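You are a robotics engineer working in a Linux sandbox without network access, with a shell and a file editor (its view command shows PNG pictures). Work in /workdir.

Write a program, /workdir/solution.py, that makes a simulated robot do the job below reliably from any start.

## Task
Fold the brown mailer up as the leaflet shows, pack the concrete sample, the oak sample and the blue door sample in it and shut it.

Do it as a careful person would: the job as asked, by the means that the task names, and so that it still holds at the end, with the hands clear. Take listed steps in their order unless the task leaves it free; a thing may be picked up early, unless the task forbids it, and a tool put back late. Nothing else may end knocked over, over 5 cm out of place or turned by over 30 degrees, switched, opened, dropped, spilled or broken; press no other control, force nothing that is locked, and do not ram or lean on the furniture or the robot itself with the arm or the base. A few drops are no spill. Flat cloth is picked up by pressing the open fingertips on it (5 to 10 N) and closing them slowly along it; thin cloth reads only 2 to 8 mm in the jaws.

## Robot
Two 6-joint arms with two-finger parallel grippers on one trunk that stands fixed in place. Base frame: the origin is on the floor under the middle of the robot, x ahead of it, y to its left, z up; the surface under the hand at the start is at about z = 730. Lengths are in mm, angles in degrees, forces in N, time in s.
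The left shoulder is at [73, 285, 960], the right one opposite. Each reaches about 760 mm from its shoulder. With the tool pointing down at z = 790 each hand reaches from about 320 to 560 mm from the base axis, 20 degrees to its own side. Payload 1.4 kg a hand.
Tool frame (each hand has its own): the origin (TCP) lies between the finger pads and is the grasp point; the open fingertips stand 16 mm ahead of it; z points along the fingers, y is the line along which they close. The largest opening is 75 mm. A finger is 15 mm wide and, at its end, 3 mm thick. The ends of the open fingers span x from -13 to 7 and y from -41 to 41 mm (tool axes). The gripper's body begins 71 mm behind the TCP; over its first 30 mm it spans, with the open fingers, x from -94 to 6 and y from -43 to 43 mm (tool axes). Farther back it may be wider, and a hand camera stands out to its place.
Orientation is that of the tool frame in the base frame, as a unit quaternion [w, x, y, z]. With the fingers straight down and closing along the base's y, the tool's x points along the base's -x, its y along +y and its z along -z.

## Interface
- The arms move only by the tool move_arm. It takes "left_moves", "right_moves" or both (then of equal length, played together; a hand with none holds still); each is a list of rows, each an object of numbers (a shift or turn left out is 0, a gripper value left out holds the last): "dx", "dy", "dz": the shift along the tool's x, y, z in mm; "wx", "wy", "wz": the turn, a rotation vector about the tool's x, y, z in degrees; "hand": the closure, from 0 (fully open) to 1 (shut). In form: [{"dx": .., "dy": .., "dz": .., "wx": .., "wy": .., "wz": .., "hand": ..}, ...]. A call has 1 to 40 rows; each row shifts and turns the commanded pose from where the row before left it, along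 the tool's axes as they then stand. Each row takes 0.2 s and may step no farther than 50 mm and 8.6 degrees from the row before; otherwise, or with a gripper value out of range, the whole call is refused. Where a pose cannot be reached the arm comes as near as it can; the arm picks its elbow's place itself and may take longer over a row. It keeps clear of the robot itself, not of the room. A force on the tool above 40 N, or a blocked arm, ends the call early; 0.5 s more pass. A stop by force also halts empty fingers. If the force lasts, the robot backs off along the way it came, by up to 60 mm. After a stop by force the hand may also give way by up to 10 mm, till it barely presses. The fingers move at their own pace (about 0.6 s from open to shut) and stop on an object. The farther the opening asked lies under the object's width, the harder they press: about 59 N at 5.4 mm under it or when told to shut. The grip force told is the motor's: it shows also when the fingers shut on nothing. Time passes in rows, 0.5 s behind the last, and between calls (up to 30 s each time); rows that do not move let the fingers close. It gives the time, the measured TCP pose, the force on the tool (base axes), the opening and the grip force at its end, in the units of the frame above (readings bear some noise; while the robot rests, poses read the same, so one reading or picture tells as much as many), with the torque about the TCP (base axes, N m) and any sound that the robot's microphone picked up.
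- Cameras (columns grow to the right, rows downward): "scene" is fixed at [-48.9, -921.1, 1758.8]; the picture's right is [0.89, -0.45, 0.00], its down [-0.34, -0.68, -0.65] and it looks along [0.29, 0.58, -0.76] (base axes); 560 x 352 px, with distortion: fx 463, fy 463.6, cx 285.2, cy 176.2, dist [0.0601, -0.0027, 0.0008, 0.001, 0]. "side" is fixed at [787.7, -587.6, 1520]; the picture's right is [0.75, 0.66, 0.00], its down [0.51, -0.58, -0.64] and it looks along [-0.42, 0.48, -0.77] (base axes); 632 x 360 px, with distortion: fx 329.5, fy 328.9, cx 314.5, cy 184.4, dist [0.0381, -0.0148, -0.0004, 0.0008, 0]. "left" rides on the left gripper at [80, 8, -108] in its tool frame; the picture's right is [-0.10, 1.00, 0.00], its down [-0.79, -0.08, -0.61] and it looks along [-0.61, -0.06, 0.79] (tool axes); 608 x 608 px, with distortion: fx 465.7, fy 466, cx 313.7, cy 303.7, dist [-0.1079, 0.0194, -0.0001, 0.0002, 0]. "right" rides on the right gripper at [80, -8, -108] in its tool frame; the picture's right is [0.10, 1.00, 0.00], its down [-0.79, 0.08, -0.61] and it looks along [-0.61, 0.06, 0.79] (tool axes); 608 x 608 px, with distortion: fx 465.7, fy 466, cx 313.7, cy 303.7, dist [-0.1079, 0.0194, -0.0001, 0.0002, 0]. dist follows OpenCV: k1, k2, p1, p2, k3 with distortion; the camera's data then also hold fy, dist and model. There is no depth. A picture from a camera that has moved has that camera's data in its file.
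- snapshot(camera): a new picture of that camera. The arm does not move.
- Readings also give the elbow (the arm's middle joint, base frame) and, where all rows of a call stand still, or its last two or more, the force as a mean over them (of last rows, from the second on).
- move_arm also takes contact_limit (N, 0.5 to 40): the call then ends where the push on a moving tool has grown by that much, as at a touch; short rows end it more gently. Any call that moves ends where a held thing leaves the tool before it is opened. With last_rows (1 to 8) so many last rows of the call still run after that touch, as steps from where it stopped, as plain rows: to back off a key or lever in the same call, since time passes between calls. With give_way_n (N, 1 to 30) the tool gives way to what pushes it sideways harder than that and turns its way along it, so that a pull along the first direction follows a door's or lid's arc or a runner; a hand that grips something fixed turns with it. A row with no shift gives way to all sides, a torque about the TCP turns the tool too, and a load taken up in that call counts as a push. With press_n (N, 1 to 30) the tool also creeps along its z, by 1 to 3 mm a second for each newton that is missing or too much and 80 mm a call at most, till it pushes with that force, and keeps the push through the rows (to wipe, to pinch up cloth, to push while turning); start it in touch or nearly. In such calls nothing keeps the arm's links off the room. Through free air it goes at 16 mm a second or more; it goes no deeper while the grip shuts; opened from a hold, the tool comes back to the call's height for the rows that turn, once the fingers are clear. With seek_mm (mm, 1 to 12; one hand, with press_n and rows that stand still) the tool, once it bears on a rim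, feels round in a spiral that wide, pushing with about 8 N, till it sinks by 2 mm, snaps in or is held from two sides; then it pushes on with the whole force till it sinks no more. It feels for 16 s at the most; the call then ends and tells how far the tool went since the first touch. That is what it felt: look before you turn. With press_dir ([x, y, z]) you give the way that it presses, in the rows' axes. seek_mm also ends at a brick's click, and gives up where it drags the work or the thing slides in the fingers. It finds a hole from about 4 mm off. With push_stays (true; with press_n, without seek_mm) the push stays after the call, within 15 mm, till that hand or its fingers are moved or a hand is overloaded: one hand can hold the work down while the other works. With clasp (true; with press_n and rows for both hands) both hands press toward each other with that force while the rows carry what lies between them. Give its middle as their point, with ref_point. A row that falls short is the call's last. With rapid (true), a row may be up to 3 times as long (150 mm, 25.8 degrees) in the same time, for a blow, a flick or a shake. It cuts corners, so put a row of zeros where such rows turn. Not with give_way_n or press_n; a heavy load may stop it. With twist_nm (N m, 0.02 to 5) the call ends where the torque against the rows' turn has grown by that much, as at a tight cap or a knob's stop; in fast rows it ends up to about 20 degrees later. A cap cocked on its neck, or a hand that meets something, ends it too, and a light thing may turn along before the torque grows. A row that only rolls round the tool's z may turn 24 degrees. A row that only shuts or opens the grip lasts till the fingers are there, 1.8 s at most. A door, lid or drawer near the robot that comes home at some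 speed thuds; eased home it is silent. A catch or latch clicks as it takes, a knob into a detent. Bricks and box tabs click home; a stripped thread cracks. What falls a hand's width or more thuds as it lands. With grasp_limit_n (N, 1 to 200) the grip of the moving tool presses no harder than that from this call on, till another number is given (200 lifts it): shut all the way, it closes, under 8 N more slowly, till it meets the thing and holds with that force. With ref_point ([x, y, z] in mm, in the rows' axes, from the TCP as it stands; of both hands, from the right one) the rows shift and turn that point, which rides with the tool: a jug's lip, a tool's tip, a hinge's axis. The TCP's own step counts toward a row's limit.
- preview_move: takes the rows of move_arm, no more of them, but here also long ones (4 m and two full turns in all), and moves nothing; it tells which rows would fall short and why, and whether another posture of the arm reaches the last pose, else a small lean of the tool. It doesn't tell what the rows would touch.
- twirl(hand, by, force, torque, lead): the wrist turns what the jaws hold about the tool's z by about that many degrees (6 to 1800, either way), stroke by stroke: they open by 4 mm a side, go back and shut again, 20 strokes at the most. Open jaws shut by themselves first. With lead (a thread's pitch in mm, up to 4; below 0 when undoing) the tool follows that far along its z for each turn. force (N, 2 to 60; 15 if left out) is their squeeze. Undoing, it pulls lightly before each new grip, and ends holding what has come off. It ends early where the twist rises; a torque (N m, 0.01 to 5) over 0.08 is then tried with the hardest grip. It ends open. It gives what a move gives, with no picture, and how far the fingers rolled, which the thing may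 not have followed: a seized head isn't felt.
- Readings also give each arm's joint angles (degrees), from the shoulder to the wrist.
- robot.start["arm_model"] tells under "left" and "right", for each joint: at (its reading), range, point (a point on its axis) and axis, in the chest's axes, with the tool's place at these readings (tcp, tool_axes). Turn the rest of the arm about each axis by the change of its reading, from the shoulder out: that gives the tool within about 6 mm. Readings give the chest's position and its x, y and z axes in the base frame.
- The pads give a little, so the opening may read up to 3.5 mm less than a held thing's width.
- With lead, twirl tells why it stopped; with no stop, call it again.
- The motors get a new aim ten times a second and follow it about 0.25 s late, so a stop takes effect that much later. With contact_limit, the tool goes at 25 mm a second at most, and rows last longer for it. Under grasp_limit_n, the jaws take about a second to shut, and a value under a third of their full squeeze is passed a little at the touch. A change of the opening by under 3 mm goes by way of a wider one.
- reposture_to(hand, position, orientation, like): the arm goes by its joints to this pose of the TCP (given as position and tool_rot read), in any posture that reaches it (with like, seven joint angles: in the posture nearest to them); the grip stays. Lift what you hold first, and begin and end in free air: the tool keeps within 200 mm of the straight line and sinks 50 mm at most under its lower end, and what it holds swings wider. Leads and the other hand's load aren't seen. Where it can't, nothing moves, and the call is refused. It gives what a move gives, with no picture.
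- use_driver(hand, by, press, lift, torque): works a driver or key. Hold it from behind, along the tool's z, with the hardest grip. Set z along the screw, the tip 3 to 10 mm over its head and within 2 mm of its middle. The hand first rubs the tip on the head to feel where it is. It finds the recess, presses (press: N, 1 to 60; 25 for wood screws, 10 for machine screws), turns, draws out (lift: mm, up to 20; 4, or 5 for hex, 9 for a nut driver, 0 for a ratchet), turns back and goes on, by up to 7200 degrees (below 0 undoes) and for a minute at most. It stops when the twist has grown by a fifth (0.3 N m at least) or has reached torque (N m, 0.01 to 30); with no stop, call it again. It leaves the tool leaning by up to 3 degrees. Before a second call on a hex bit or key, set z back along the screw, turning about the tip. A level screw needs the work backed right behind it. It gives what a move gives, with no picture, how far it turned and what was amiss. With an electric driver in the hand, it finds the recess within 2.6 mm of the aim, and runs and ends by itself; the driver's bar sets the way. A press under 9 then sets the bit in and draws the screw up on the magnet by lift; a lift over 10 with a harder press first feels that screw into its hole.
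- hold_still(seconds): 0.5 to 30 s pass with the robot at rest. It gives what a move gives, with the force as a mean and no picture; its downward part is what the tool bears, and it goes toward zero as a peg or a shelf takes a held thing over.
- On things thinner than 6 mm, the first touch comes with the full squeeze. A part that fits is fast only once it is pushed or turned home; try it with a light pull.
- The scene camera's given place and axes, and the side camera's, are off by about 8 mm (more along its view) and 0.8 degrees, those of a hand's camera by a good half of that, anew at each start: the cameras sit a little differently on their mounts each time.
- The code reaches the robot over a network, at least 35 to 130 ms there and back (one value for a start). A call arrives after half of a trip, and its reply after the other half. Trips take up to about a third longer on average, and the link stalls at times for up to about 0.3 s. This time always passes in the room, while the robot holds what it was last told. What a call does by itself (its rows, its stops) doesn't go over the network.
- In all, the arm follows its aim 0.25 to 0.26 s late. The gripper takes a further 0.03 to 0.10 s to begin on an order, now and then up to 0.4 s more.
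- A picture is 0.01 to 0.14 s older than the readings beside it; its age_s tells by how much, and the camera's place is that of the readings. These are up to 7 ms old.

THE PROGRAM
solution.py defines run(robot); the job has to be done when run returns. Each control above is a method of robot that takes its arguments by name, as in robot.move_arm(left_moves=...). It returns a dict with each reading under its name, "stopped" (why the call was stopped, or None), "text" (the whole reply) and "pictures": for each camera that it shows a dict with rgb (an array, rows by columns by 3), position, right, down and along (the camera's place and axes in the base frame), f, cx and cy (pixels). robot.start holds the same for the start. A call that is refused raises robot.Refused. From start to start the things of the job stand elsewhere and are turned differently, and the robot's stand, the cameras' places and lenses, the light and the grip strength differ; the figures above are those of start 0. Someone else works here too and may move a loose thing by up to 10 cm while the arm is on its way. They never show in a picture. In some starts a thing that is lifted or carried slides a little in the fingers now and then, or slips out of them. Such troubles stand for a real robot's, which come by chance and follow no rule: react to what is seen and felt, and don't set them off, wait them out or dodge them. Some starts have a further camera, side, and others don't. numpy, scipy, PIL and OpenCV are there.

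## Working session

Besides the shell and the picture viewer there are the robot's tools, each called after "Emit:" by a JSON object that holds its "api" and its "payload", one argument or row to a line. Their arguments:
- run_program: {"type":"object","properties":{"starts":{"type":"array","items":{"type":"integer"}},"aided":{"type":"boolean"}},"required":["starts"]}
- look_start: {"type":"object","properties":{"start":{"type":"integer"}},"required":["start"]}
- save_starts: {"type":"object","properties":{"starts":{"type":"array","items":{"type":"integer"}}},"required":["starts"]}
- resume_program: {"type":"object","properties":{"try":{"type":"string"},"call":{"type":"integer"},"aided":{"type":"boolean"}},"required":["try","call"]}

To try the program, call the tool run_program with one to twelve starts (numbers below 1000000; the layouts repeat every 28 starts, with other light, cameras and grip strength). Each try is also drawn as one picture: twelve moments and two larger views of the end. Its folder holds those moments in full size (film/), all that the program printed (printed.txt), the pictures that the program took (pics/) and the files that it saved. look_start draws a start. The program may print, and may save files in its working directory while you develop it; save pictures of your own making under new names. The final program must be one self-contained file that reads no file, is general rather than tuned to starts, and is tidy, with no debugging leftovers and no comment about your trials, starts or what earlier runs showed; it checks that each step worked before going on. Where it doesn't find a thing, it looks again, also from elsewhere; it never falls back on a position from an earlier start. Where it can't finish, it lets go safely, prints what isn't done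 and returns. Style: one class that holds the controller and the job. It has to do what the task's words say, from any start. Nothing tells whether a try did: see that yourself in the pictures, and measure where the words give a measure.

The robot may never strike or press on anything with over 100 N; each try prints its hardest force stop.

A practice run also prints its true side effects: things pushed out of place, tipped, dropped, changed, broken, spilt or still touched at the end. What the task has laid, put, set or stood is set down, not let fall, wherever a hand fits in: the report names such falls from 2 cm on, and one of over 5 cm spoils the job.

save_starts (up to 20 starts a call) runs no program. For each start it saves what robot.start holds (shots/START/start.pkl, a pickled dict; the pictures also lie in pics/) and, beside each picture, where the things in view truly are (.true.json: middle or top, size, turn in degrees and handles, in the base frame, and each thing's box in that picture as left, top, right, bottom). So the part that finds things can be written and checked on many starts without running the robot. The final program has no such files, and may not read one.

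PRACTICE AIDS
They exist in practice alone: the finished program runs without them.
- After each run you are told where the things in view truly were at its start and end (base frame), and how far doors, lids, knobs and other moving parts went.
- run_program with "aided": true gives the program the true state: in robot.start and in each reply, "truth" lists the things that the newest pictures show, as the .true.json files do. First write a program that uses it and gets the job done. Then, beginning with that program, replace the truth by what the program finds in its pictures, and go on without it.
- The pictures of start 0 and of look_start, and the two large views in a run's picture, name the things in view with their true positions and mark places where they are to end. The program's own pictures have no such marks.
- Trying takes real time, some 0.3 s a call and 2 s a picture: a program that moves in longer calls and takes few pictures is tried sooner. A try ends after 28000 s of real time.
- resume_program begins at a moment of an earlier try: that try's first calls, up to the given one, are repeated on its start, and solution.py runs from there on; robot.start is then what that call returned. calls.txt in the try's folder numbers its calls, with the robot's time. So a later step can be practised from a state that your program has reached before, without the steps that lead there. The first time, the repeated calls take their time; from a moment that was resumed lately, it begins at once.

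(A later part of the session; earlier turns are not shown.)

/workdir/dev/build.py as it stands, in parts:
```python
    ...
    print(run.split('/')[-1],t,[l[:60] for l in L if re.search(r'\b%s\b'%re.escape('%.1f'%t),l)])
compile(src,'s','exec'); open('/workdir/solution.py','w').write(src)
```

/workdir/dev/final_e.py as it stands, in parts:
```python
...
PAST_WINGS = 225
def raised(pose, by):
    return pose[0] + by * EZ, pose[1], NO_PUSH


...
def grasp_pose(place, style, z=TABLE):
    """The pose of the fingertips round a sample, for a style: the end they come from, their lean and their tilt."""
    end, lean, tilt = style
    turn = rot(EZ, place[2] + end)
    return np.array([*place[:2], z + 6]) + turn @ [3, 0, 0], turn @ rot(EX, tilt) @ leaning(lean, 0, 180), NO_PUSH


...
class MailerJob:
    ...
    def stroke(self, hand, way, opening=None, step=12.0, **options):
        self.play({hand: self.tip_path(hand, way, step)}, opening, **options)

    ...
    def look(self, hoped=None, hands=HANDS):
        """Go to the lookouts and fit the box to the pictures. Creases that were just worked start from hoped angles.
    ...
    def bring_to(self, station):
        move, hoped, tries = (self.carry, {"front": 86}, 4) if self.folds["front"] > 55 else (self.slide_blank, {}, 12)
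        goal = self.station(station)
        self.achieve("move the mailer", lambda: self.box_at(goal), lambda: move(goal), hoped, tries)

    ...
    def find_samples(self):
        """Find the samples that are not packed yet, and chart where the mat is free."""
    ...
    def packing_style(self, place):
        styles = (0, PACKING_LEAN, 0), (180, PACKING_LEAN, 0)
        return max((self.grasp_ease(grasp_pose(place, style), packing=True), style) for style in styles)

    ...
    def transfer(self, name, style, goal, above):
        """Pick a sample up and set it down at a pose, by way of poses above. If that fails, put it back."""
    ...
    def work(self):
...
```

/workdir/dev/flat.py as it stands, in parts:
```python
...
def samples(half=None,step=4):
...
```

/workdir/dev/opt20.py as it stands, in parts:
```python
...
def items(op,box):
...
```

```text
truly, at the start (base frame, mm): brown mailer middle [299.0, -319.0, 731.0], turned -90.0 degrees; concrete sample middle [238.0, 81.0, 738.0], turned -58.0 degrees; brown mailer inside top [303.0, -319.0, 733.0], turned -90.0 degrees; oak sample middle [533.0, 192.0, 738.0], turned 119.0 degrees; blue door sample middle [241.0, -21.0, 738.0], turned -65.0 degrees; brown mailer back wall middle [397.0, -320.0, 731.0], turned to -0.0 degrees (shut 90.0, open 0.0); brown mailer front wall middle [201.0, -319.0, 731.0], turned to 0.0 degrees (shut 90.0, open 0.0); brown mailer left outer wall middle [299.0, -179.0, 731.0], turned to 0.0 degrees (shut 90.0, open 0.0); brown mailer left inner wall middle [299.0, -100.0, 731.0], turned to 0.0 degrees (shut 90.0, open 0.0); brown mailer left back ear middle [395.0, -192.0, 731.0], turned to 0.0 degrees (shut 90.0, open 0.0); brown mailer left front ear middle [202.0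, -192.0, 731.0], turned to -0.0 degrees (shut 90.0, open 0.0); brown mailer left wall top middle [299.0, -140.0, 731.0], turned to 0.0 degrees (shut 90.0, open 0.0); brown mailer right outer wall middle [299.0, -459.0, 731.0], turned to 0.0 degrees (shut 90.0, open 0.0); brown mailer right back ear middle [395.0, -447.0, 731.0], turned to 0.0 degrees (shut 90.0, open 0.0); brown mailer lid middle [493.0, -320.0, 731.0], turned to -0.0 degrees (shut 90.0, open 0.0); brown mailer right front ear middle [202.0, -447.0, 731.0], turned to -0.0 degrees (shut 90.0, open 0.0)
truly, at the end (base frame, mm): brown mailer middle [390.0, -46.0, 731.0], turned -89.0 degrees; concrete sample middle [387.0, -108.0, 741.0], turned 95.0 degrees; brown mailer inside top [394.0, -46.0, 733.0], turned -89.0 degrees; blue door sample middle [386.0, -49.0, 741.0], turned 92.0 degrees; brown mailer left wall top middle [388.0, 54.0, 805.0], turned to 82.2 degrees (shut 90.0, open 0.0); brown mailer left front ear middle [352.0, 53.0, 768.0], turned to 89.5 degrees (shut 90.0, open 0.0); brown mailer left lid wing middle [389.0, 46.0, 775.0], turned to 90.8 degrees (shut 90.0, open 0.0); brown mailer left outer wall middle [388.0, 57.0, 768.0], turned to 89.7 degrees (shut 90.0, open 0.0); brown mailer right wall top middle [392.0, -146.0, 805.0], turned to 84.6 degrees (shut 90.0, open 0.0); brown mailer left inner wall middle [388.0, 50.0, 769.0], turned to 97.2 degrees (shut 90.0, open 0.0); brown mailer lid middle [390.0, -46.0, 802.0], turned to 91.2 degrees (shut 90.0, open 0.0); brown mailer left back ear middle [421.0, 55.0, 766.0], turned to 89.6 degrees (shut 90.0, open 0.0); swivel spout middle [409.0, 387.0, 842.0], turned 50.0 degrees; brown mailer right front ear middle [356.0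, -147.0, 768.0], turned to 89.5 degrees (shut 90.0, open 0.0); brown mailer front wall middle [326.0, -47.0, 768.0], turned to 86.5 degrees (shut 90.0, open 0.0); brown mailer tuck flap middle [331.0, -47.0, 767.0], turned to 88.4 degrees (shut 90.0, open 0.0)
truly, parts that move: brown mailer back wall turns from 90 (shut) to 0 (open) degrees: -0 at the start, -0 to 91.1 on the way, 91 at the end; brown mailer front wall turns from 90 (shut) to 0 (open) degrees: 0 at the start, 0 to 147.6 on the way, 86.5 at the end; brown mailer left outer wall turns from 90 (shut) to 0 (open) degrees: 0 at the start, -0.1 to 90.3 on the way, 89.7 at the end; brown mailer left inner wall turns from 90 (shut) to 0 (open) degrees: 0 at the start, 0 to 111.2 on the way, 97.2 at the end; brown mailer left back ear turns from 90 (shut) to 0 (open) degrees: 0 at the start, -3.7 to 153.6 on the way, 89.6 at the end; brown mailer left front ear turns from 90 (shut) to 0 (open) degrees: -0 at the start, -29.3 to 153 on the way, 89.5 at the end; brown mailer left wall top turns from 90 (shut) to 0 (open) degrees: 0 at the start, -0.9 to 97.8 on the way, 82.2 at the end; brown mailer right outer wall turns from 90 (shut) to 0 (open) degrees: 0 at the start, -0.1 to 90.4 on the way, 89.6 at the end
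While I tried to move the mailer: stopped in row 14 (right hand): the force on the tool passed its limit at 40 N (the readings are from after the stop); the commanded pose is now the measured one
The mailer is folded, packed and shut.

start 197: the program ran to its end; ended at 1174 s after 686 calls; force stops 0; side effects: none; picture: runs/093_start197/film.png
truly, at the start (base frame, mm): brown mailer middle [300.0, -241.0, 731.0], turned -83.0 degrees; concrete sample middle [301.0, 103.0, 738.0], turned 117.0 degrees; brown mailer inside top [304.0, -241.0, 733.0], turned -83.0 degrees; oak sample middle [421.0, 29.0, 738.0], turned 101.0 degrees; blue door sample middle [414.0, 224.0, 738.0], turned 171.0 degrees; brown mailer left inner wall middle [274.0, -24.0, 731.0], turned to 0.0 degrees (shut 90.0, open 0.0); brown mailer left wall top middle [278.0, -63.0, 731.0], turned to 0.0 degrees (shut 90.0, open 0.0); brown mailer left outer wall middle [283.0, -102.0, 731.0], turned to 0.0 degrees (shut 90.0, open 0.0); brown mailer left back ear middle [381.0, -103.0, 731.0], turned to 0.0 degrees (shut 90.0, open 0.0); brown mailer left front ear middle [189.0, -126.0, 731.0], turned to 0.0 degrees (shut 90.0, open 0.0); brown mailer front wall middle [203.0, -253.0, 731.0], turned to -0.0 degrees (shut 90.0, open 0.0); brown mailer back wall middle [398.0, -229.0, 731.0], turned to 0.0 degrees (shut 90.0, open 0.0); brown mailer left lid wing middle [479.0, -99.0, 731.0], turned to 0.0 degrees (shut 90.0, open 0.0); spout bush middle [250.0, 325.0, 747.0], turned -90.0 degrees; spout trim ring middle [320.0, 325.0, 736.0], turned -90.0 degrees; brown mailer right outer wall middle [318.0, -380.0, 731.0], turned to 0.0 degrees (shut 90.0, open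 0.0)
truly, at the end (base frame, mm): brown mailer middle [385.0, -43.0, 731.0], turned -90.0 degrees; concrete sample middle [386.0, -104.0, 741.0], turned 96.0 degrees; brown mailer inside top [389.0, -43.0, 733.0], turned -90.0 degrees; oak sample middle [382.0, 16.0, 741.0], turned 86.0 degrees; blue door sample middle [382.0, -45.0, 741.0], turned 89.0 degrees; brown mailer left wall top middle [385.0, 57.0, 805.0], turned to 82.0 degrees (shut 90.0, open 0.0); brown mailer left front ear middle [349.0, 57.0, 768.0], turned to 89.5 degrees (shut 90.0, open 0.0); brown mailer left lid wing middle [386.0, 49.0, 775.0], turned to 89.2 degrees (shut 90.0, open 0.0); brown mailer left outer wall middle [385.0, 60.0, 768.0], turned to 89.7 degrees (shut 90.0, open 0.0); brown mailer left inner wall middle [385.0, 53.0, 769.0], turned to 97.4 degrees (shut 90.0, open 0.0); brown mailer right wall top middle [386.0, -144.0, 805.0], turned to 83.2 degrees (shut 90.0, open 0.0); brown mailer lid middle [386.0, -43.0, 802.0], turned to 91.2 degrees (shut 90.0, open 0.0); brown mailer left back ear middle [418.0, 57.0, 766.0], turned to 89.6 degrees (shut 90.0, open 0.0); brown mailer right front ear middle [350.0, -144.0, 768.0], turned to 89.5 degrees (shut 90.0, open 0.0); brown mailer front wall middle [322.0, -44.0, 768.0], turned to 86.4 degrees (shut 90.0, open 0.0); brown mailer tuck flap middle [326.0, -44.0, 767.0], turned to 88.4 degrees (shut 90.0, open 0.0)
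truly, parts that move: brown mailer left inner wall turns from 90 (shut) to 0 (open) degrees: 0 at the start, 0 to 111.4 on the way, 97.4 at the end; brown mailer left wall top turns from 90 (shut) to 0 (open) degrees: 0 at the start, -0.9 to 96.6 on the way, 82 at the end; brown mailer left outer wall turns from 90 (shut) to 0 (open) degrees: 0 at the start, -0.1 to 90.3 on the way, 89.7 at the end; brown mailer left back ear turns from 90 (shut) to 0 (open) degrees: 0 at the start, -3.9 to 153.6 on the way, 89.6 at the end; brown mailer left front ear turns from 90 (shut) to 0 (open) degrees: 0 at the start, -27.5 to 148.5 on the way, 89.5 at the end; brown mailer front wall turns from 90 (shut) to 0 (open) degrees: -0 at the start, -0.1 to 146.5 on the way, 86.4 at the end; brown mailer back wall turns from 90 (shut) to 0 (open) degrees: 0 at the start, 0 to 91.1 on the way, 91 at the end; brown mailer left lid wing turns from 90 (shut) to 0 (open) degrees: 0 at the start, 0 to 168.9 on the way, 89.2 at the end
While I tried to pack the samples: the fingers missed the concrete sample
While I tried to pack the samples: stopped in row 11 (left hand): the held thing left the tool; the commanded pose is now the measured one
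The mailer is folded, packed and shut.

start 198: the program ran to its end; ended at 1039 s after 584 calls; force stops 0; side effects: none; picture: runs/093_start198/film.png
truly, at the start (base frame, mm): brown mailer middle [371.0, -163.0, 731.0], turned -134.0 degrees; concrete sample middle [338.0, 134.0, 738.0], turned -70.0 degrees; brown mailer inside top [374.0, -166.0, 733.0], turned -134.0 degrees; oak sample middle [457.0, 250.0, 738.0], turned 119.0 degrees; blue door sample middle [453.0, 146.0, 738.0], turned -57.0 degrees; brown mailer front wall middle [300.0, -95.0, 731.0], turned to 0.0 degrees (shut 90.0, open 0.0); brown mailer left front ear middle [390.0, -4.0, 731.0], turned to -0.0 degrees (shut 90.0, open 0.0); brown mailer right front ear middle [213.0, -188.0, 731.0], turned to -0.0 degrees (shut 90.0, open 0.0); brown mailer left outer wall middle [468.0, -62.0, 731.0], turned to 0.0 degrees (shut 90.0, open 0.0); soap nozzle middle [411.0, 361.0, 742.0], turned 80.0 degrees; brown mailer right outer wall middle [274.0, -264.0, 731.0], turned to -0.0 degrees (shut 90.0, open 0.0); swivel spout middle [459.0, 437.0, 842.0], turned 50.0 degrees; brown mailer back wall middle [441.0, -231.0, 731.0], turned to -0.0 degrees (shut 90.0, open 0.0); brown mailer left wall top middle [495.0, -33.0, 731.0], turned to 0.0 degrees (shut 90.0, open 0.0); spout trim ring middle [320.0, 375.0, 736.0], turned -90.0 degrees; brown mailer right wall top middle [246.0, -293.0, 731.0], turned to 0.0 degrees (shut 90.0, open 0.0)
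truly, at the end (base frame, mm): brown mailer middle [392.0, -43.0, 731.0], turned -90.0 degrees; concrete sample middle [391.0, -103.0, 741.0], turned -86.0 degrees; brown mailer inside top [396.0, -43.0, 733.0], turned -90.0 degrees; oak sample middle [389.0, 17.0, 741.0], turned 88.0 degrees; blue door sample middle [389.0, -43.0, 741.0], turned -91.0 degrees; brown mailer left wall top middle [392.0, 57.0, 805.0], turned to 82.8 degrees (shut 90.0, open 0.0); brown mailer left front ear middle [356.0, 57.0, 768.0], turned to 89.5 degrees (shut 90.0, open 0.0); brown mailer right wall top middle [391.0, -143.0, 805.0], turned to 82.7 degrees (shut 90.0, open 0.0); brown mailer left lid wing middle [393.0, 49.0, 775.0], turned to 89.8 degrees (shut 90.0, open 0.0); brown mailer left outer wall middle [392.0, 60.0, 768.0], turned to 89.7 degrees (shut 90.0, open 0.0); brown mailer left inner wall middle [392.0, 53.0, 769.0], turned to 96.6 degrees (shut 90.0, open 0.0); brown mailer lid middle [392.0, -43.0, 802.0], turned to 91.2 degrees (shut 90.0, open 0.0); brown mailer left back ear middle [425.0, 57.0, 766.0], turned to 89.6 degrees (shut 90.0, open 0.0); brown mailer right front ear middle [355.0, -143.0, 768.0], turned to 89.5 degrees (shut 90.0, open 0.0); brown mailer front wall middle [328.0, -43.0, 768.0], turned to 86.4 degrees (shut 90.0, open 0.0); brown mailer tuck flap middle [333.0, -43.0, 767.0], turned to 88.4 degrees (shut 90.0, open 0.0)
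truly, parts that move: brown mailer front wall turns from 90 (shut) to 0 (open) degrees: 0 at the start, 0 to 144.9 on the way, 86.4 at the end; brown mailer left front ear turns from 90 (shut) to 0 (open) degrees: -0 at the start, -22.9 to 148.7 on the way, 89.5 at the end; brown mailer right front ear turns from 90 (shut) to 0 (open) degrees: -0 at the start, -22.9 to 151.1 on the way, 89.5 at the end; brown mailer left outer wall turns from 90 (shut) to 0 (open) degrees: 0 at the start, -0.1 to 90.3 on the way, 89.7 at the end; brown mailer right outer wall turns from 90 (shut) to 0 (open) degrees: -0 at the start, -0.1 to 90.3 on the way, 89.7 at the end; brown mailer back wall turns from 90 (shut) to 0 (open) degrees: -0 at the start, -0 to 91.1 on the way, 91 at the end; brown mailer left wall top turns from 90 (shut) to 0 (open) degrees: 0 at the start, -0.8 to 96.2 on the way, 82.8 at the end; brown mailer right wall top turns from 90 (shut) to 0 (open) degrees: 0 at the start, -0.1 to 96.7 on the way, 82.7 at the end
The mailer is folded, packed and shut.

start 199: the program ran to its end; ended at 1101 s after 627 calls; force stops 0; side effects: none; picture: runs/093_start199/film.png
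truly, at the start (base frame, mm): brown mailer middle [388.0, -143.0, 731.0], turned -88.0 degrees; concrete sample middle [453.0, 296.0, 738.0], turned 178.0 degrees; brown mailer inside top [392.0, -142.0, 733.0], turned -88.0 degrees; oak sample middle [617.0, 293.0, 738.0], turned -176.0 degrees; blue door sample middle [530.0, 110.0, 738.0], turned -57.0 degrees; brown mailer front wall middle [290.0, -145.0, 731.0], turned to 0.0 degrees (shut 90.0, open 0.0); brown mailer left inner wall middle [381.0, 77.0, 731.0], turned to 0.0 degrees (shut 90.0, open 0.0); brown mailer back wall middle [486.0, -140.0, 731.0], turned to -0.0 degrees (shut 90.0, open 0.0); brown mailer left wall top middle [382.0, 37.0, 731.0], turned to 0.0 degrees (shut 90.0, open 0.0); brown mailer right outer wall middle [392.0, -282.0, 731.0], turned to -0.0 degrees (shut 90.0, open 0.0); brown mailer left outer wall middle [383.0, -3.0, 731.0], turned to 0.0 degrees (shut 90.0, open 0.0); brown mailer right front ear middle [295.0, -273.0, 731.0], turned to -0.0 degrees (shut 90.0, open 0.0); brown mailer left front ear middle [287.0, -18.0, 731.0], turned to -0.0 degrees (shut 90.0, open 0.0); brown mailer right back ear middle [488.0, -267.0, 731.0], turned to 0.0 degrees (shut 90.0, open 0.0); brown mailer left back ear middle [480.0, -12.0, 731.0], turned to 0.0 degrees (shut 90.0, open 0.0); brown mailer right wall top middle [393.0, -322.0, 731.0], turned to 0.0 degrees (shut 90.0, open 0.0)
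truly, at the end (base frame, mm): brown mailer middle [392.0, -40.0, 731.0], turned -90.0 degrees; oak sample middle [391.0, 21.0, 741.0], turned 86.0 degrees; blue door sample middle [387.0, -41.0, 741.0], turned -91.0 degrees; brown mailer left wall top middle [392.0, 60.0, 805.0], turned to 83.0 degrees (shut 90.0, open 0.0); brown mailer left front ear middle [356.0, 60.0, 768.0], turned to 89.5 degrees (shut 90.0, open 0.0); brown mailer right wall top middle [391.0, -140.0, 805.0], turned to 87.0 degrees (shut 90.0, open 0.0); brown mailer left lid wing middle [393.0, 52.0, 775.0], turned to 89.2 degrees (shut 90.0, open 0.0); brown mailer left outer wall middle [392.0, 63.0, 768.0], turned to 89.7 degrees (shut 90.0, open 0.0); brown mailer left inner wall middle [392.0, 56.0, 769.0], turned to 96.3 degrees (shut 90.0, open 0.0); brown mailer lid middle [392.0, -40.0, 802.0], turned to 91.2 degrees (shut 90.0, open 0.0); brown mailer right front ear middle [355.0, -140.0, 768.0], turned to 89.5 degrees (shut 90.0, open 0.0); brown mailer left back ear middle [425.0, 60.0, 766.0], turned to 89.6 degrees (shut 90.0, open 0.0); brown mailer front wall middle [328.0, -40.0, 768.0], turned to 86.4 degrees (shut 90.0, open 0.0); brown mailer tuck flap middle [333.0, -40.0, 767.0], turned to 88.4 degrees (shut 90.0, open 0.0); brown mailer right outer wall middle [391.0, -144.0, 768.0], turned to 89.6 degrees (shut 90.0, open 0.0); brown mailer right lid wing middle [392.0, -132.0, 775.0], turned to 91.3 degrees (shut 90.0, open 0.0)
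truly, parts that move: brown mailer front wall turns from 90 (shut) to 0 (open) degrees: 0 at the start, 0 to 147.3 on the way, 86.4 at the end; brown mailer left inner wall turns from 90 (shut) to 0 (open) degrees: 0 at the start, 0 to 111.5 on the way, 96.3 at the end; brown mailer back wall turns from 90 (shut) to 0 (open) degrees: -0 at the start, -0 to 91.1 on the way, 91 at the end; brown mailer left wall top turns from 90 (shut) to 0 (open) degrees: 0 at the start, -0.8 to 98.3 on the way, 83 at the end; brown mailer right outer wall turns from 90 (shut) to 0 (open) degrees: -0 at the start, -0.6 to 90.4 on the way, 89.6 at the end; brown mailer left outer wall turns from 90 (shut) to 0 (open) degrees: 0 at the start, -0.1 to 90.3 on the way, 89.7 at the end; brown mailer right front ear turns from 90 (shut) to 0 (open) degrees: -0 at the start, -28.2 to 149.1 on the way, 89.5 at the end; brown mailer left front ear turns from 90 (shut) to 0 (open) degrees: -0 at the start, -28.2 to 149 on the way, 89.5 at the end
While I tried to move the samples out of the blank's way: the fingers missed the blue sample
The mailer is folded, packed and shut.
```

```bash
cd /workdir; cat dev/inside.py; python dev/inside.py runs/093_start196 runs/093_start199 runs/093_start182
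```

```text
import sys,glob,cv2,numpy as np
rows=[]
for r in sys.argv[1:]:
    fs=sorted(glob.glob('/workdir/runs/%s/pics/*.png'%r))
    fs=[f for f in fs if 'left' in f or 'right' in f]
    pick=fs[-12:-6]
    rows.append(np.hstack([cv2.resize(cv2.imread(f),(300,300)) for f in pick[2:]]+[cv2.resize(cv2.imread(fs[-1]),(300,300))]))
cv2.imwrite('/tmp/a.png',np.vstack(rows))
Traceback (most recent call last):
  File "/workdir/dev/inside.py", line 7, in <module>
    rows.append(np.hstack([cv2.resize(cv2.imread(f),(300,300)) for f in pick[2:]]+[cv2.resize(cv2.imread(fs[-1]),(300,300))]))
                                                                                                         ~~^^^^
IndexError: list index out of range
```

View /tmp/a.png

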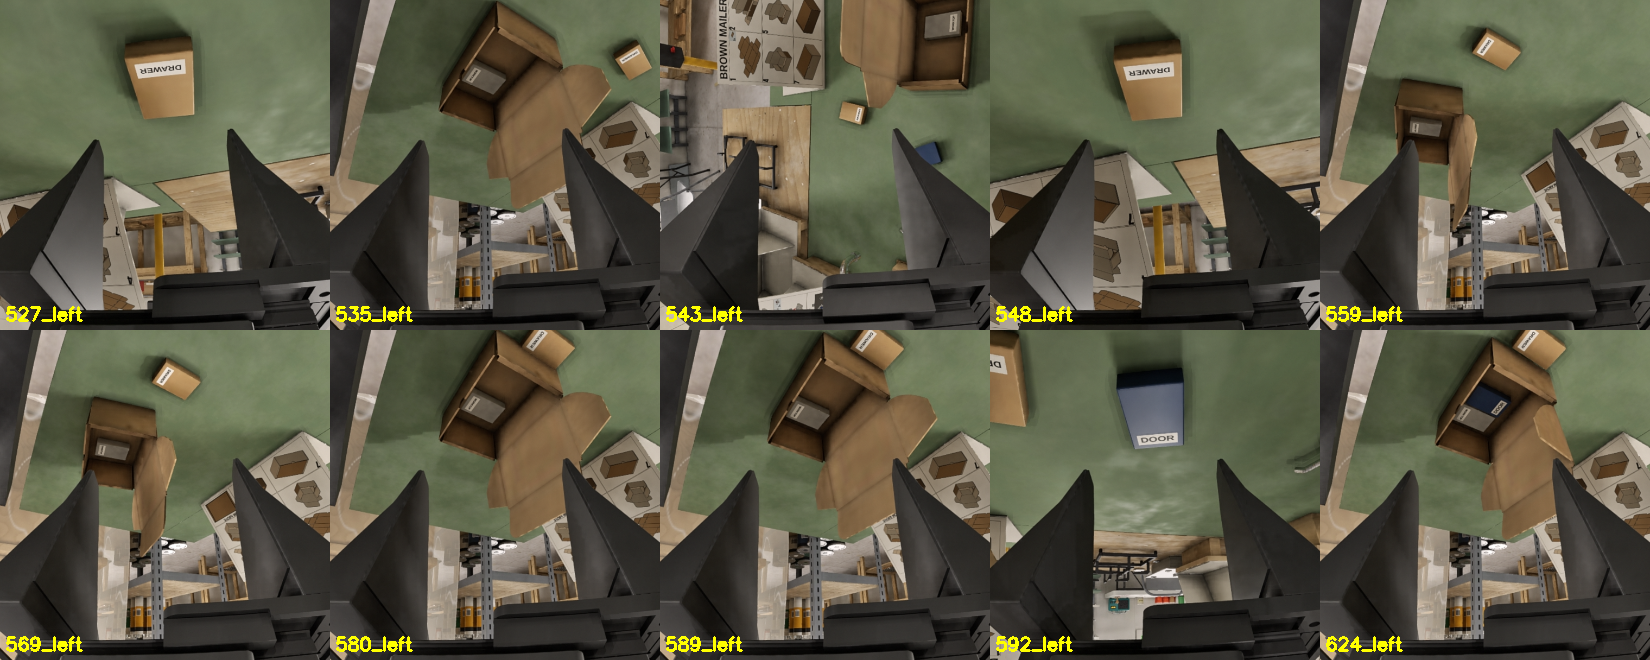

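```bash
cd /workdir; python dev/inside.py 093_start196 093_start199 093_start182 && cp /tmp/a.png /tmp/inside093.png
```

```text
(no output)
```

View /tmp/inside093.png

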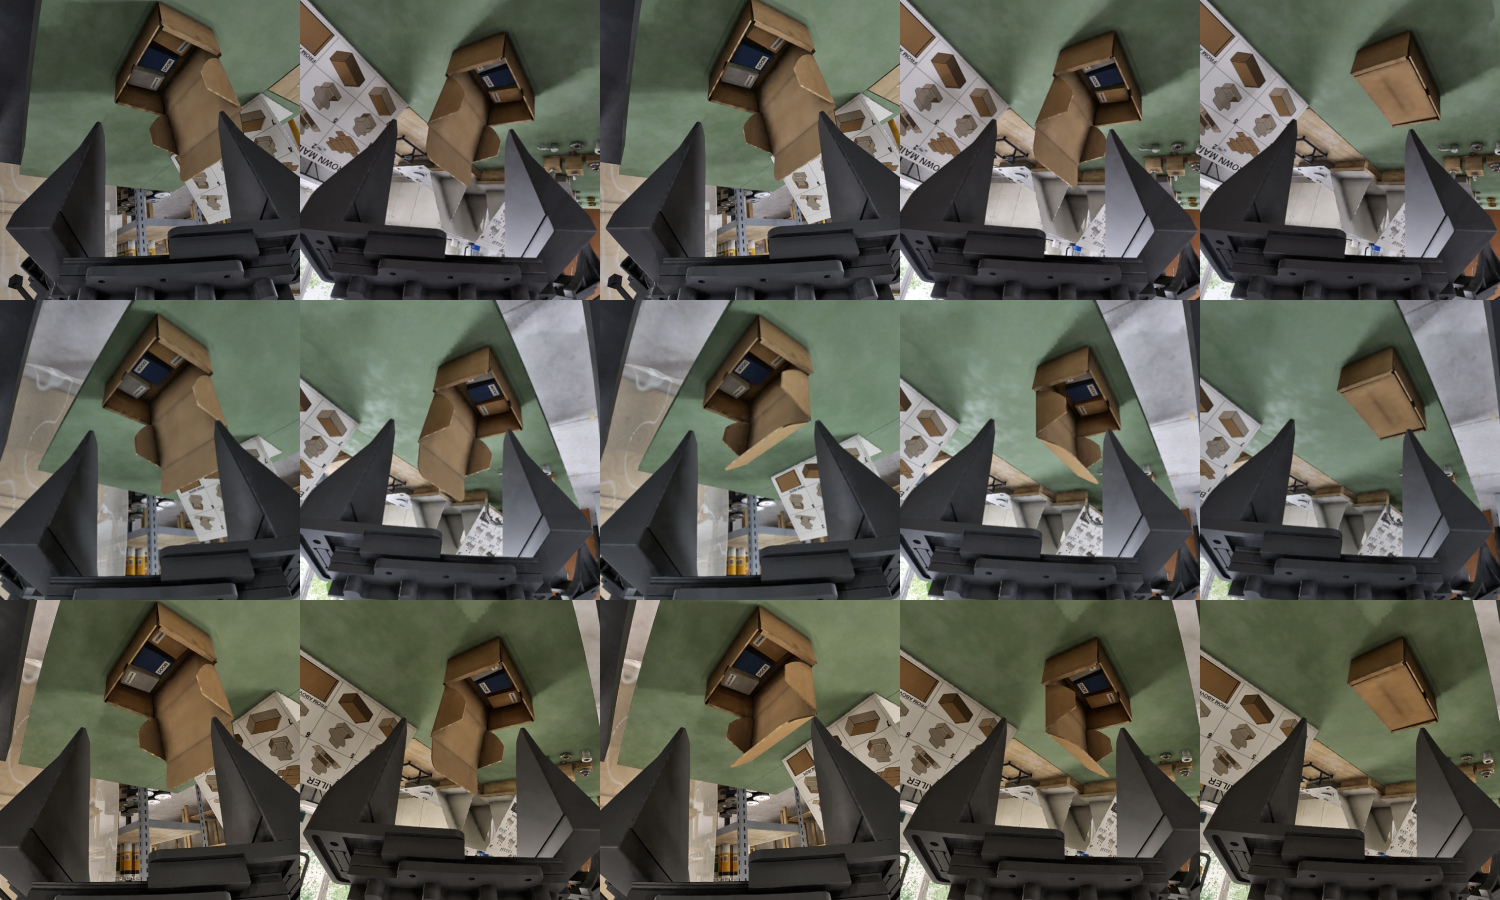

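```bash
cd /workdir; tail -5 dev/final_e.py; cat > dev/mk_test.py <<'EOF'
import sys
s=open('/workdir/dev/final_e.py').read()
s+='''

class Test(MailerJob):
    def pack(self):
        global PAST_WINGS
        self.bring_to("packing")
        self.find_samples()
        style = self.packing_style(self.samples["oak"])[1]
        spot = np.array([603.0, self.box[1] + 154, -15.0 - style[0]])
        goal = grasp_pose(spot, style)
        try:
            self.transfer("oak", style, goal, [raised(grasp_pose(spot + [0, 80, 0], style), 40), raised(goal, 40)])
            self.stroke(self.picker, [raised(goal, 30)], step=15)
            self.samples["oak"] = spot
        except Setback as e:
            print("test setup", e)
        self.look()
        self.find_samples()
        print("test: box", self.box.round(), {k: v.round() for k, v in self.samples.items()})
        if OFF:
            self.way_toward = lambda start, end: [start]
        super().pack()

    def put_in(self, name, style):
        print("put", name, self.samples[name].round(), "box", self.box.round())
        try:
            super().put_in(name, style)
        finally:
            print("  after: box", self.box.round())
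            if name == "oak" and "way_toward" in self.__dict__:
                del self.way_toward


def run(robot):
    Test(robot).work()

OFF = %s
''' % sys.argv[1]
open('/workdir/solution.py','w').write(s)
EOF
python dev/mk_test.py False; python -c "import ast;ast.parse(open('solution.py').read())"; grep -n "^SAMPLE_COLOURS" solution.py
```

```text
        print("The mailer is folded, packed and shut.")


def run(robot):
    MailerJob(robot).work()
332:SAMPLE_COLOURS = {"concrete": "grey", "oak": "card", "blue": "blue"}
```

Emit:
{"api": "run_program", "payload": {
  "starts": [14,42]
}}

```text
start 14: the program ran to its end; ended at 1191 s after 677 calls; force stops 0; side effects: none; picture: runs/094_start14/film.png
truly, at the start (base frame, mm): brown mailer middle [370.0, -131.0, 731.0], turned -122.0 degrees; concrete sample middle [257.0, 238.0, 738.0], turned -25.0 degrees; brown mailer inside top [373.0, -133.0, 733.0], turned -122.0 degrees; oak sample middle [258.0, 79.0, 738.0], turned 138.0 degrees; blue door sample middle [491.0, 213.0, 738.0], turned 165.0 degrees; brown mailer front wall middle [287.0, -78.0, 731.0], turned to 0.0 degrees (shut 90.0, open 0.0); brown mailer right front ear middle [220.0, -187.0, 731.0], turned to -0.0 degrees (shut 90.0, open 0.0); brown mailer left front ear middle [356.0, 29.0, 731.0], turned to -0.0 degrees (shut 90.0, open 0.0); brown mailer right outer wall middle [295.0, -249.0, 731.0], turned to 0.0 degrees (shut 90.0, open 0.0); brown mailer left outer wall middle [445.0, -12.0, 731.0], turned to 0.0 degrees (shut 90.0, open 0.0); brown mailer right wall top middle [274.0, -283.0, 731.0], turned to 0.0 degrees (shut 90.0, open 0.0); brown mailer left wall top middle [466.0, 21.0, 731.0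], turned to 0.0 degrees (shut 90.0, open 0.0); brown mailer back wall middle [453.0, -183.0, 731.0], turned to -0.0 degrees (shut 90.0, open 0.0); brown mailer left inner wall middle [487.0, 55.0, 731.0], turned to 0.0 degrees (shut 90.0, open 0.0); brown mailer right inner wall middle [253.0, -316.0, 731.0], turned to 0.0 degrees (shut 90.0, open 0.0); brown mailer right back ear middle [383.0, -290.0, 731.0], turned to 0.0 degrees (shut 90.0, open 0.0)
truly, at the end (base frame, mm): brown mailer middle [391.0, -42.0, 731.0], turned -91.0 degrees; concrete sample middle [384.0, -102.0, 741.0], turned 94.0 degrees; brown mailer inside top [395.0, -42.0, 733.0], turned -91.0 degrees; oak sample middle [385.0, 19.0, 741.0], turned -95.0 degrees; blue door sample middle [385.0, -43.0, 741.0], turned 89.0 degrees; brown mailer left wall top middle [392.0, 58.0, 805.0], turned to 82.1 degrees (shut 90.0, open 0.0); brown mailer left front ear middle [356.0, 59.0, 768.0], turned to 89.5 degrees (shut 90.0, open 0.0); brown mailer right wall top middle [389.0, -142.0, 805.0], turned to 85.6 degrees (shut 90.0, open 0.0); brown mailer left lid wing middle [393.0, 50.0, 775.0], turned to 89.2 degrees (shut 90.0, open 0.0); brown mailer left outer wall middle [392.0, 62.0, 768.0], turned to 89.7 degrees (shut 90.0, open 0.0); brown mailer left inner wall middle [392.0, 54.0, 769.0], turned to 97.3 degrees (shut 90.0, open 0.0); brown mailer lid middle [391.0, -42.0, 802.0], turned to 91.2 degrees (shut 90.0, open 0.0); brown mailer left back ear middle [425.0, 58.0, 766.0], turned to 89.6 degrees (shut 90.0, open 0.0); brown mailer right front ear middle [353.0, -141.0, 768.0], turned to 89.5 degrees (shut 90.0, open 0.0); brown mailer front wall middle [327.0, -41.0, 768.0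], turned to 86.2 degrees (shut 90.0, open 0.0); brown mailer tuck flap middle [332.0, -41.0, 767.0], turned to 88.4 degrees (shut 90.0, open 0.0)
truly, parts that move: brown mailer front wall turns from 90 (shut) to 0 (open) degrees: 0 at the start, 0 to 146 on the way, 86.2 at the end; brown mailer right front ear turns from 90 (shut) to 0 (open) degrees: -0 at the start, -26 to 151.7 on the way, 89.5 at the end; brown mailer left front ear turns from 90 (shut) to 0 (open) degrees: -0 at the start, -26 to 148.1 on the way, 89.5 at the end; brown mailer right outer wall turns from 90 (shut) to 0 (open) degrees: 0 at the start, -0.1 to 90.4 on the way, 89.6 at the end; brown mailer left outer wall turns from 90 (shut) to 0 (open) degrees: 0 at the start, -0.3 to 90.3 on the way, 89.7 at the end; brown mailer right wall top turns from 90 (shut) to 0 (open) degrees: 0 at the start, -0.3 to 98.7 on the way, 85.6 at the end; brown mailer left wall top turns from 90 (shut) to 0 (open) degrees: 0 at the start, -0.9 to 98.5 on the way, 82.1 at the end; brown mailer back wall turns from 90 (shut) to 0 (open) degrees: -0 at the start, -0 to 91.1 on the way, 91 at the end
test: box [388. -40.  -1.] {'concrete': array([260., 238.,  65.]), 'oak': array([601., 114., 166.]), 'blue': array([360., 209., 164.])}
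put concrete [260. 236.  66.] box [388. -40.  -1.]
  after: box [388. -40.  -1.]
While I tried to pack the samples: the concrete sample is not where it was
put concrete [260. 237.  66.] box [389. -40.  -0.]
  after: box [389. -40.  -0.]
While I tried to pack the samples: the concrete sample is not where it was
put concrete [270. 122.  66.] box [388. -40.  -1.]
  after: box [389. -40.  -1.]
put oak [602. 114. 164.] box [389. -40.  -1.]
  after: box [389. -40.  -0.]
put blue [360. 209. 164.] box [389. -40.  -0.]
  after: box [389. -41.  -0.]
The mailer is folded, packed and shut.

start 42: the program ran to its end; ended at 1091 s after 626 calls; force stops 0; side effects: none; picture: runs/094_start42/film.png
truly, at the start (base frame, mm): brown mailer middle [370.0, -131.0, 731.0], turned -122.0 degrees; concrete sample middle [257.0, 238.0, 738.0], turned -25.0 degrees; brown mailer inside top [373.0, -133.0, 733.0], turned -122.0 degrees; oak sample middle [258.0, 79.0, 738.0], turned 138.0 degrees; blue door sample middle [491.0, 213.0, 738.0], turned 165.0 degrees; brown mailer front wall middle [287.0, -78.0, 731.0], turned to 0.0 degrees (shut 90.0, open 0.0); brown mailer right front ear middle [220.0, -187.0, 731.0], turned to -0.0 degrees (shut 90.0, open 0.0); brown mailer left front ear middle [356.0, 29.0, 731.0], turned to -0.0 degrees (shut 90.0, open 0.0); brown mailer right outer wall middle [295.0, -249.0, 731.0], turned to 0.0 degrees (shut 90.0, open 0.0); brown mailer left outer wall middle [445.0, -12.0, 731.0], turned to 0.0 degrees (shut 90.0, open 0.0); brown mailer right wall top middle [274.0, -283.0, 731.0], turned to 0.0 degrees (shut 90.0, open 0.0); brown mailer back wall middle [453.0, -183.0, 731.0], turned to -0.0 degrees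 (shut 90.0, open 0.0); brown mailer left wall top middle [466.0, 21.0, 731.0], turned to 0.0 degrees (shut 90.0, open 0.0); brown mailer left inner wall middle [487.0, 55.0, 731.0], turned to 0.0 degrees (shut 90.0, open 0.0); brown mailer right inner wall middle [253.0, -316.0, 731.0], turned to 0.0 degrees (shut 90.0, open 0.0); brown mailer right back ear middle [383.0, -290.0, 731.0], turned to 0.0 degrees (shut 90.0, open 0.0)
truly, at the end (base frame, mm): brown mailer middle [388.0, -40.0, 731.0], turned -90.0 degrees; concrete sample middle [387.0, -100.0, 741.0], turned -86.0 degrees; brown mailer inside top [392.0, -40.0, 733.0], turned -90.0 degrees; oak sample middle [381.0, 20.0, 741.0], turned -95.0 degrees; blue door sample middle [384.0, -42.0, 741.0], turned 90.0 degrees; brown mailer left wall top middle [387.0, 60.0, 805.0], turned to 83.0 degrees (shut 90.0, open 0.0); brown mailer left front ear middle [351.0, 60.0, 768.0], turned to 89.5 degrees (shut 90.0, open 0.0); brown mailer left lid wing middle [389.0, 52.0, 775.0], turned to 89.2 degrees (shut 90.0, open 0.0); brown mailer right wall top middle [388.0, -141.0, 805.0], turned to 84.2 degrees (shut 90.0, open 0.0); brown mailer left outer wall middle [387.0, 63.0, 768.0], turned to 89.7 degrees (shut 90.0, open 0.0); brown mailer left inner wall middle [387.0, 56.0, 769.0], turned to 96.4 degrees (shut 90.0, open 0.0); brown mailer lid middle [388.0, -40.0, 802.0], turned to 91.2 degrees (shut 90.0, open 0.0); brown mailer left back ear middle [420.0, 60.0, 766.0], turned to 89.6 degrees (shut 90.0, open 0.0); brown mailer front wall middle [324.0, -40.0, 768.0], turned to 86.4 degrees (shut 90.0, open 0.0); brown mailer right front ear middle [352.0, -141.0, 768.0], turned to 89.5 degrees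 (shut 90.0, open 0.0); brown mailer tuck flap middle [329.0, -40.0, 767.0], turned to 88.4 degrees (shut 90.0, open 0.0)
truly, parts that move: brown mailer front wall turns from 90 (shut) to 0 (open) degrees: 0 at the start, 0 to 145.9 on the way, 86.4 at the end; brown mailer right front ear turns from 90 (shut) to 0 (open) degrees: -0 at the start, -25.7 to 148.7 on the way, 89.5 at the end; brown mailer left front ear turns from 90 (shut) to 0 (open) degrees: -0 at the start, -25.7 to 149.4 on the way, 89.5 at the end; brown mailer right outer wall turns from 90 (shut) to 0 (open) degrees: 0 at the start, -0.1 to 90.3 on the way, 89.7 at the end; brown mailer left outer wall turns from 90 (shut) to 0 (open) degrees: 0 at the start, -0.1 to 90.3 on the way, 89.7 at the end; brown mailer right wall top turns from 90 (shut) to 0 (open) degrees: 0 at the start, -0.2 to 97.9 on the way, 84.2 at the end; brown mailer back wall turns from 90 (shut) to 0 (open) degrees: -0 at the start, -0 to 91.1 on the way, 91 at the end; brown mailer left wall top turns from 90 (shut) to 0 (open) degrees: 0 at the start, -0.9 to 98.3 on the way, 83 at the end
test: box [389. -40.   0.] {'concrete': array([260., 238.,  66.]), 'oak': array([602., 115., 165.]), 'blue': array([358., 211., 164.])}
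put concrete [260. 238.  65.] box [389. -40.   0.]
  after: box [389. -40.  -0.]
put oak [600. 114. 165.] box [389. -40.  -0.]
  after: box [389. -40.   0.]
put blue [358. 210. 164.] box [389. -40.   0.]
  after: box [389. -40.   0.]
The mailer is folded, packed and shut.
```

```bash
cd /workdir; python dev/mk_test.py True
```

```text
(no output)
```

Emit:
{"api": "run_program", "payload": {
  "starts": [14,42]
}}

```text
start 14: the program ran to its end; ended at 1443 s after 846 calls; force stops 1, the hardest at 40 N; side effects: none; picture: runs/095_start14/film.png
truly, at the start (base frame, mm): brown mailer middle [370.0, -131.0, 731.0], turned -122.0 degrees; concrete sample middle [257.0, 238.0, 738.0], turned -25.0 degrees; brown mailer inside top [373.0, -133.0, 733.0], turned -122.0 degrees; oak sample middle [258.0, 79.0, 738.0], turned 138.0 degrees; blue door sample middle [491.0, 213.0, 738.0], turned 165.0 degrees; brown mailer front wall middle [287.0, -78.0, 731.0], turned to 0.0 degrees (shut 90.0, open 0.0); brown mailer right front ear middle [220.0, -187.0, 731.0], turned to -0.0 degrees (shut 90.0, open 0.0); brown mailer left front ear middle [356.0, 29.0, 731.0], turned to -0.0 degrees (shut 90.0, open 0.0); brown mailer right outer wall middle [295.0, -249.0, 731.0], turned to 0.0 degrees (shut 90.0, open 0.0); brown mailer left outer wall middle [445.0, -12.0, 731.0], turned to 0.0 degrees (shut 90.0, open 0.0); brown mailer right wall top middle [274.0, -283.0, 731.0], turned to 0.0 degrees (shut 90.0, open 0.0); brown mailer left wall top middle [466.0, 21.0, 731.0], turned to 0.0 degrees (shut 90.0, open 0.0); brown mailer back wall middle [453.0, -183.0, 731.0], turned to -0.0 degrees (shut 90.0, open 0.0); brown mailer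 left inner wall middle [487.0, 55.0, 731.0], turned to 0.0 degrees (shut 90.0, open 0.0); brown mailer right inner wall middle [253.0, -316.0, 731.0], turned to 0.0 degrees (shut 90.0, open 0.0); brown mailer right back ear middle [383.0, -290.0, 731.0], turned to 0.0 degrees (shut 90.0, open 0.0)
truly, at the end (base frame, mm): brown mailer middle [389.0, -42.0, 731.0], turned -91.0 degrees; concrete sample middle [391.0, -103.0, 741.0], turned -87.0 degrees; brown mailer inside top [393.0, -42.0, 733.0], turned -91.0 degrees; oak sample middle [386.0, 18.0, 741.0], turned -96.0 degrees; blue door sample middle [382.0, -43.0, 741.0], turned 87.0 degrees; brown mailer left wall top middle [391.0, 58.0, 805.0], turned to 82.6 degrees (shut 90.0, open 0.0); brown mailer left front ear middle [355.0, 59.0, 768.0], turned to 89.5 degrees (shut 90.0, open 0.0); brown mailer right wall top middle [386.0, -143.0, 805.0], turned to 85.0 degrees (shut 90.0, open 0.0); brown mailer left lid wing middle [392.0, 50.0, 775.0], turned to 89.2 degrees (shut 90.0, open 0.0); brown mailer left outer wall middle [391.0, 61.0, 768.0], turned to 89.7 degrees (shut 90.0, open 0.0); brown mailer left inner wall middle [391.0, 54.0, 769.0], turned to 96.7 degrees (shut 90.0, open 0.0); brown mailer lid middle [389.0, -42.0, 802.0], turned to 91.2 degrees (shut 90.0, open 0.0); brown mailer left back ear middle [424.0, 57.0, 766.0], turned to 89.6 degrees (shut 90.0, open 0.0); brown mailer right front ear middle [351.0, -142.0, 768.0], turned to 89.5 degrees (shut 90.0, open 0.0); brown mailer front wall middle [325.0, -41.0, 768.0], turned to 86.7 degrees (shut 90.0, open 0.0); brown mailer tuck flap middle [330.0, -41.0, 767.0], turned to 88.4 degrees (shut 90.0, open 0.0)
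truly, parts that move: brown mailer front wall turns from 90 (shut) to 0 (open) degrees: 0 at the start, 0 to 146.7 on the way, 86.7 at the end; brown mailer right front ear turns from 90 (shut) to 0 (open) degrees: -0 at the start, -27.9 to 151.8 on the way, 89.5 at the end; brown mailer left front ear turns from 90 (shut) to 0 (open) degrees: -0 at the start, -27.9 to 149.7 on the way, 89.5 at the end; brown mailer right outer wall turns from 90 (shut) to 0 (open) degrees: 0 at the start, -0.1 to 90.4 on the way, 89.6 at the end; brown mailer left outer wall turns from 90 (shut) to 0 (open) degrees: 0 at the start, -0.3 to 90.3 on the way, 89.7 at the end; brown mailer right wall top turns from 90 (shut) to 0 (open) degrees: 0 at the start, -0.2 to 98.7 on the way, 85 at the end; brown mailer left wall top turns from 90 (shut) to 0 (open) degrees: 0 at the start, -0.9 to 98.3 on the way, 82.6 at the end; brown mailer back wall turns from 90 (shut) to 0 (open) degrees: -0 at the start, -0 to 91.1 on the way, 91 at the end
While I tried to move the mailer: stopped in row 32 (right hand): the force on the tool passed its limit at 40 N (the readings are from after the stop); the commanded pose is now the measured one
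test: box [388. -42.  -1.] {'concrete': array([356., 213., 164.]), 'oak': array([602., 113., 165.]), 'blue': array([454., 211., 170.])}
put concrete [356. 213. 164.] box [388. -42.  -1.]
  after: box [389. -41.  -1.]
put oak [600. 112. 165.] box [389. -41.  -1.]
  after: box [ 350. -244.   19.]
While I tried to pack the samples: the box moved while the oak sample went in
put oak [388.  -5.   0.] box [386. -41.  -1.]
  after: box [386. -41.  -1.]
While I tried to pack the samples: the oak sample is not where it was
put oak [403. 148.  -2.] box [386. -41.  -1.]
  after: box [387. -40.  -1.]
put blue [454. 211. 169.] box [387. -40.  -1.]
  after: box [388. -47.  -0.]
While I tried to pack the samples: the sample rests on something
put blue [454. 211. 168.] box [388. -48.  -0.]
  after: box [388. -50.  -0.]
While I tried to pack the samples: the sample rests on something
put blue [454. 210. 168.] box [388. -51.  -0.]
  after: box [389. -50.  -0.]
While I tried to pack the samples: the sample rests on something
put blue [454. 209. 171.] box [388. -50.  -0.]
  after: box [389. -51.  -0.]
The mailer is folded, packed and shut.

start 42: the program ran to its end; ended at 1219 s after 701 calls; force stops 1, the hardest at 40 N; side effects: none; picture: runs/095_start42/film.png
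truly, at the start (base frame, mm): brown mailer middle [370.0, -131.0, 731.0], turned -122.0 degrees; concrete sample middle [257.0, 238.0, 738.0], turned -25.0 degrees; brown mailer inside top [373.0, -133.0, 733.0], turned -122.0 degrees; oak sample middle [258.0, 79.0, 738.0], turned 138.0 degrees; blue door sample middle [491.0, 213.0, 738.0], turned 165.0 degrees; brown mailer front wall middle [287.0, -78.0, 731.0], turned to 0.0 degrees (shut 90.0, open 0.0); brown mailer right front ear middle [220.0, -187.0, 731.0], turned to -0.0 degrees (shut 90.0, open 0.0); brown mailer left front ear middle [356.0, 29.0, 731.0], turned to -0.0 degrees (shut 90.0, open 0.0); brown mailer right outer wall middle [295.0, -249.0, 731.0], turned to 0.0 degrees (shut 90.0, open 0.0); brown mailer left outer wall middle [445.0, -12.0, 731.0], turned to 0.0 degrees (shut 90.0, open 0.0); brown mailer right wall top middle [274.0, -283.0, 731.0], turned to 0.0 degrees (shut 90.0, open 0.0); brown mailer back wall middle [453.0, -183.0, 731.0], turned to -0.0 degrees (shut 90.0, open 0.0); brown mailer left wall top middle [466.0, 21.0, 731.0], turned to 0.0 degrees (shut 90.0, open 0.0); brown mailer left inner wall middle [487.0, 55.0, 731.0], turned to 0.0 degrees (shut 90.0, open 0.0); brown mailer right inner wall middle [253.0, -316.0, 731.0], turned to 0.0 degrees (shut 90.0, open 0.0); brown mailer right back ear middle [383.0, -290.0, 731.0], turned to 0.0 degrees (shut 90.0, open 0.0)
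truly, at the end (base frame, mm): brown mailer middle [388.0, -40.0, 731.0], turned -90.0 degrees; concrete sample middle [386.0, -98.0, 741.0], turned -86.0 degrees; brown mailer inside top [392.0, -40.0, 733.0], turned -90.0 degrees; oak sample middle [388.0, 19.0, 741.0], turned -96.0 degrees; blue door sample middle [385.0, -40.0, 741.0], turned 90.0 degrees; brown mailer left wall top middle [388.0, 60.0, 805.0], turned to 82.7 degrees (shut 90.0, open 0.0); brown mailer left front ear middle [352.0, 60.0, 768.0], turned to 89.5 degrees (shut 90.0, open 0.0); brown mailer left lid wing middle [389.0, 52.0, 775.0], turned to 89.2 degrees (shut 90.0, open 0.0); brown mailer right wall top middle [388.0, -141.0, 805.0], turned to 83.2 degrees (shut 90.0, open 0.0); brown mailer left outer wall middle [388.0, 63.0, 768.0], turned to 89.7 degrees (shut 90.0, open 0.0); brown mailer left inner wall middle [388.0, 56.0, 769.0], turned to 96.7 degrees (shut 90.0, open 0.0); brown mailer lid middle [388.0, -40.0, 802.0], turned to 91.2 degrees (shut 90.0, open 0.0); brown mailer left back ear middle [421.0, 60.0, 766.0], turned to 89.6 degrees (shut 90.0, open 0.0); brown mailer right front ear middle [352.0, -140.0, 768.0], turned to 89.5 degrees (shut 90.0, open 0.0); brown mailer front wall middle [324.0, -40.0, 768.0], turned to 86.7 degrees (shut 90.0, open 0.0); brown mailer tuck flap middle [329.0, -40.0, 767.0], turned to 88.4 degrees (shut 90.0, open 0.0)
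truly, parts that move: brown mailer front wall turns from 90 (shut) to 0 (open) degrees: 0 at the start, -0.1 to 145.5 on the way, 86.7 at the end; brown mailer right front ear turns from 90 (shut) to 0 (open) degrees: -0 at the start, -24.5 to 150.6 on the way, 89.5 at the end; brown mailer left front ear turns from 90 (shut) to 0 (open) degrees: -0 at the start, -24.5 to 150.4 on the way, 89.5 at the end; brown mailer right outer wall turns from 90 (shut) to 0 (open) degrees: 0 at the start, -0.1 to 90.3 on the way, 89.7 at the end; brown mailer left outer wall turns from 90 (shut) to 0 (open) degrees: 0 at the start, -0.1 to 90.3 on the way, 89.7 at the end; brown mailer right wall top turns from 90 (shut) to 0 (open) degrees: 0 at the start, -0.2 to 98.8 on the way, 83.2 at the end; brown mailer back wall turns from 90 (shut) to 0 (open) degrees: -0 at the start, -0 to 91.1 on the way, 91 at the end; brown mailer left wall top turns from 90 (shut) to 0 (open) degrees: 0 at the start, -0.9 to 97.7 on the way, 82.7 at the end
While I tried to move the samples out of the blank's way: the fingers missed the blue sample
While I tried to move the mailer: stopped in row 29 (right hand): the force on the tool passed its limit at 40 N (the readings are from after the stop); the commanded pose is now the measured one
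The finger slipped off a flap's edge.
test: box [391. -39.   0.] {'concrete': array([259., 238.,  66.]), 'oak': array([602., 113., 164.]), 'blue': array([600., 177., -12.])}
put concrete [260. 238.  66.] box [391. -39.   0.]
  after: box [390. -40.   0.]
put oak [ 361.  210. -197.] box [387. -37.   1.]
  after: box [387. -37.   1.]
put blue [601. 177. 166.] box [387. -37.   1.]
  after: box [387. -40.   1.]
The mailer is folded, packed and shut.
```

```bash
cd /workdir; cp dev/final_e.py solution.py
```

```text
(no output)
```

```bash
cd /workdir; cmp dev/final_e.py solution.py && echo same; grep -nE "open\(|pickle|# dev|self\.log|truth|Test" solution.py; grep -nE "^(import|from|class) " solution.py; python -m pyflakes solution.py 2>&1 | head; wc -l solution.py
```

```text
same
281:    return cv2.pointPolygonTest(outline.astype(np.float32), (float(point[0]), float(point[1])), True)
6:import re
7:from contextlib import suppress
8:from itertools import product, takewhile
10:import cv2
11:import numpy as np
12:from scipy.ndimage import map_coordinates
13:from scipy.spatial.distance import cdist
14:from scipy.spatial.transform import Rotation
733:class Setback(Exception):
737:class MailerJob:
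python3.13: No module named pyflakes
1979 solution.py
```

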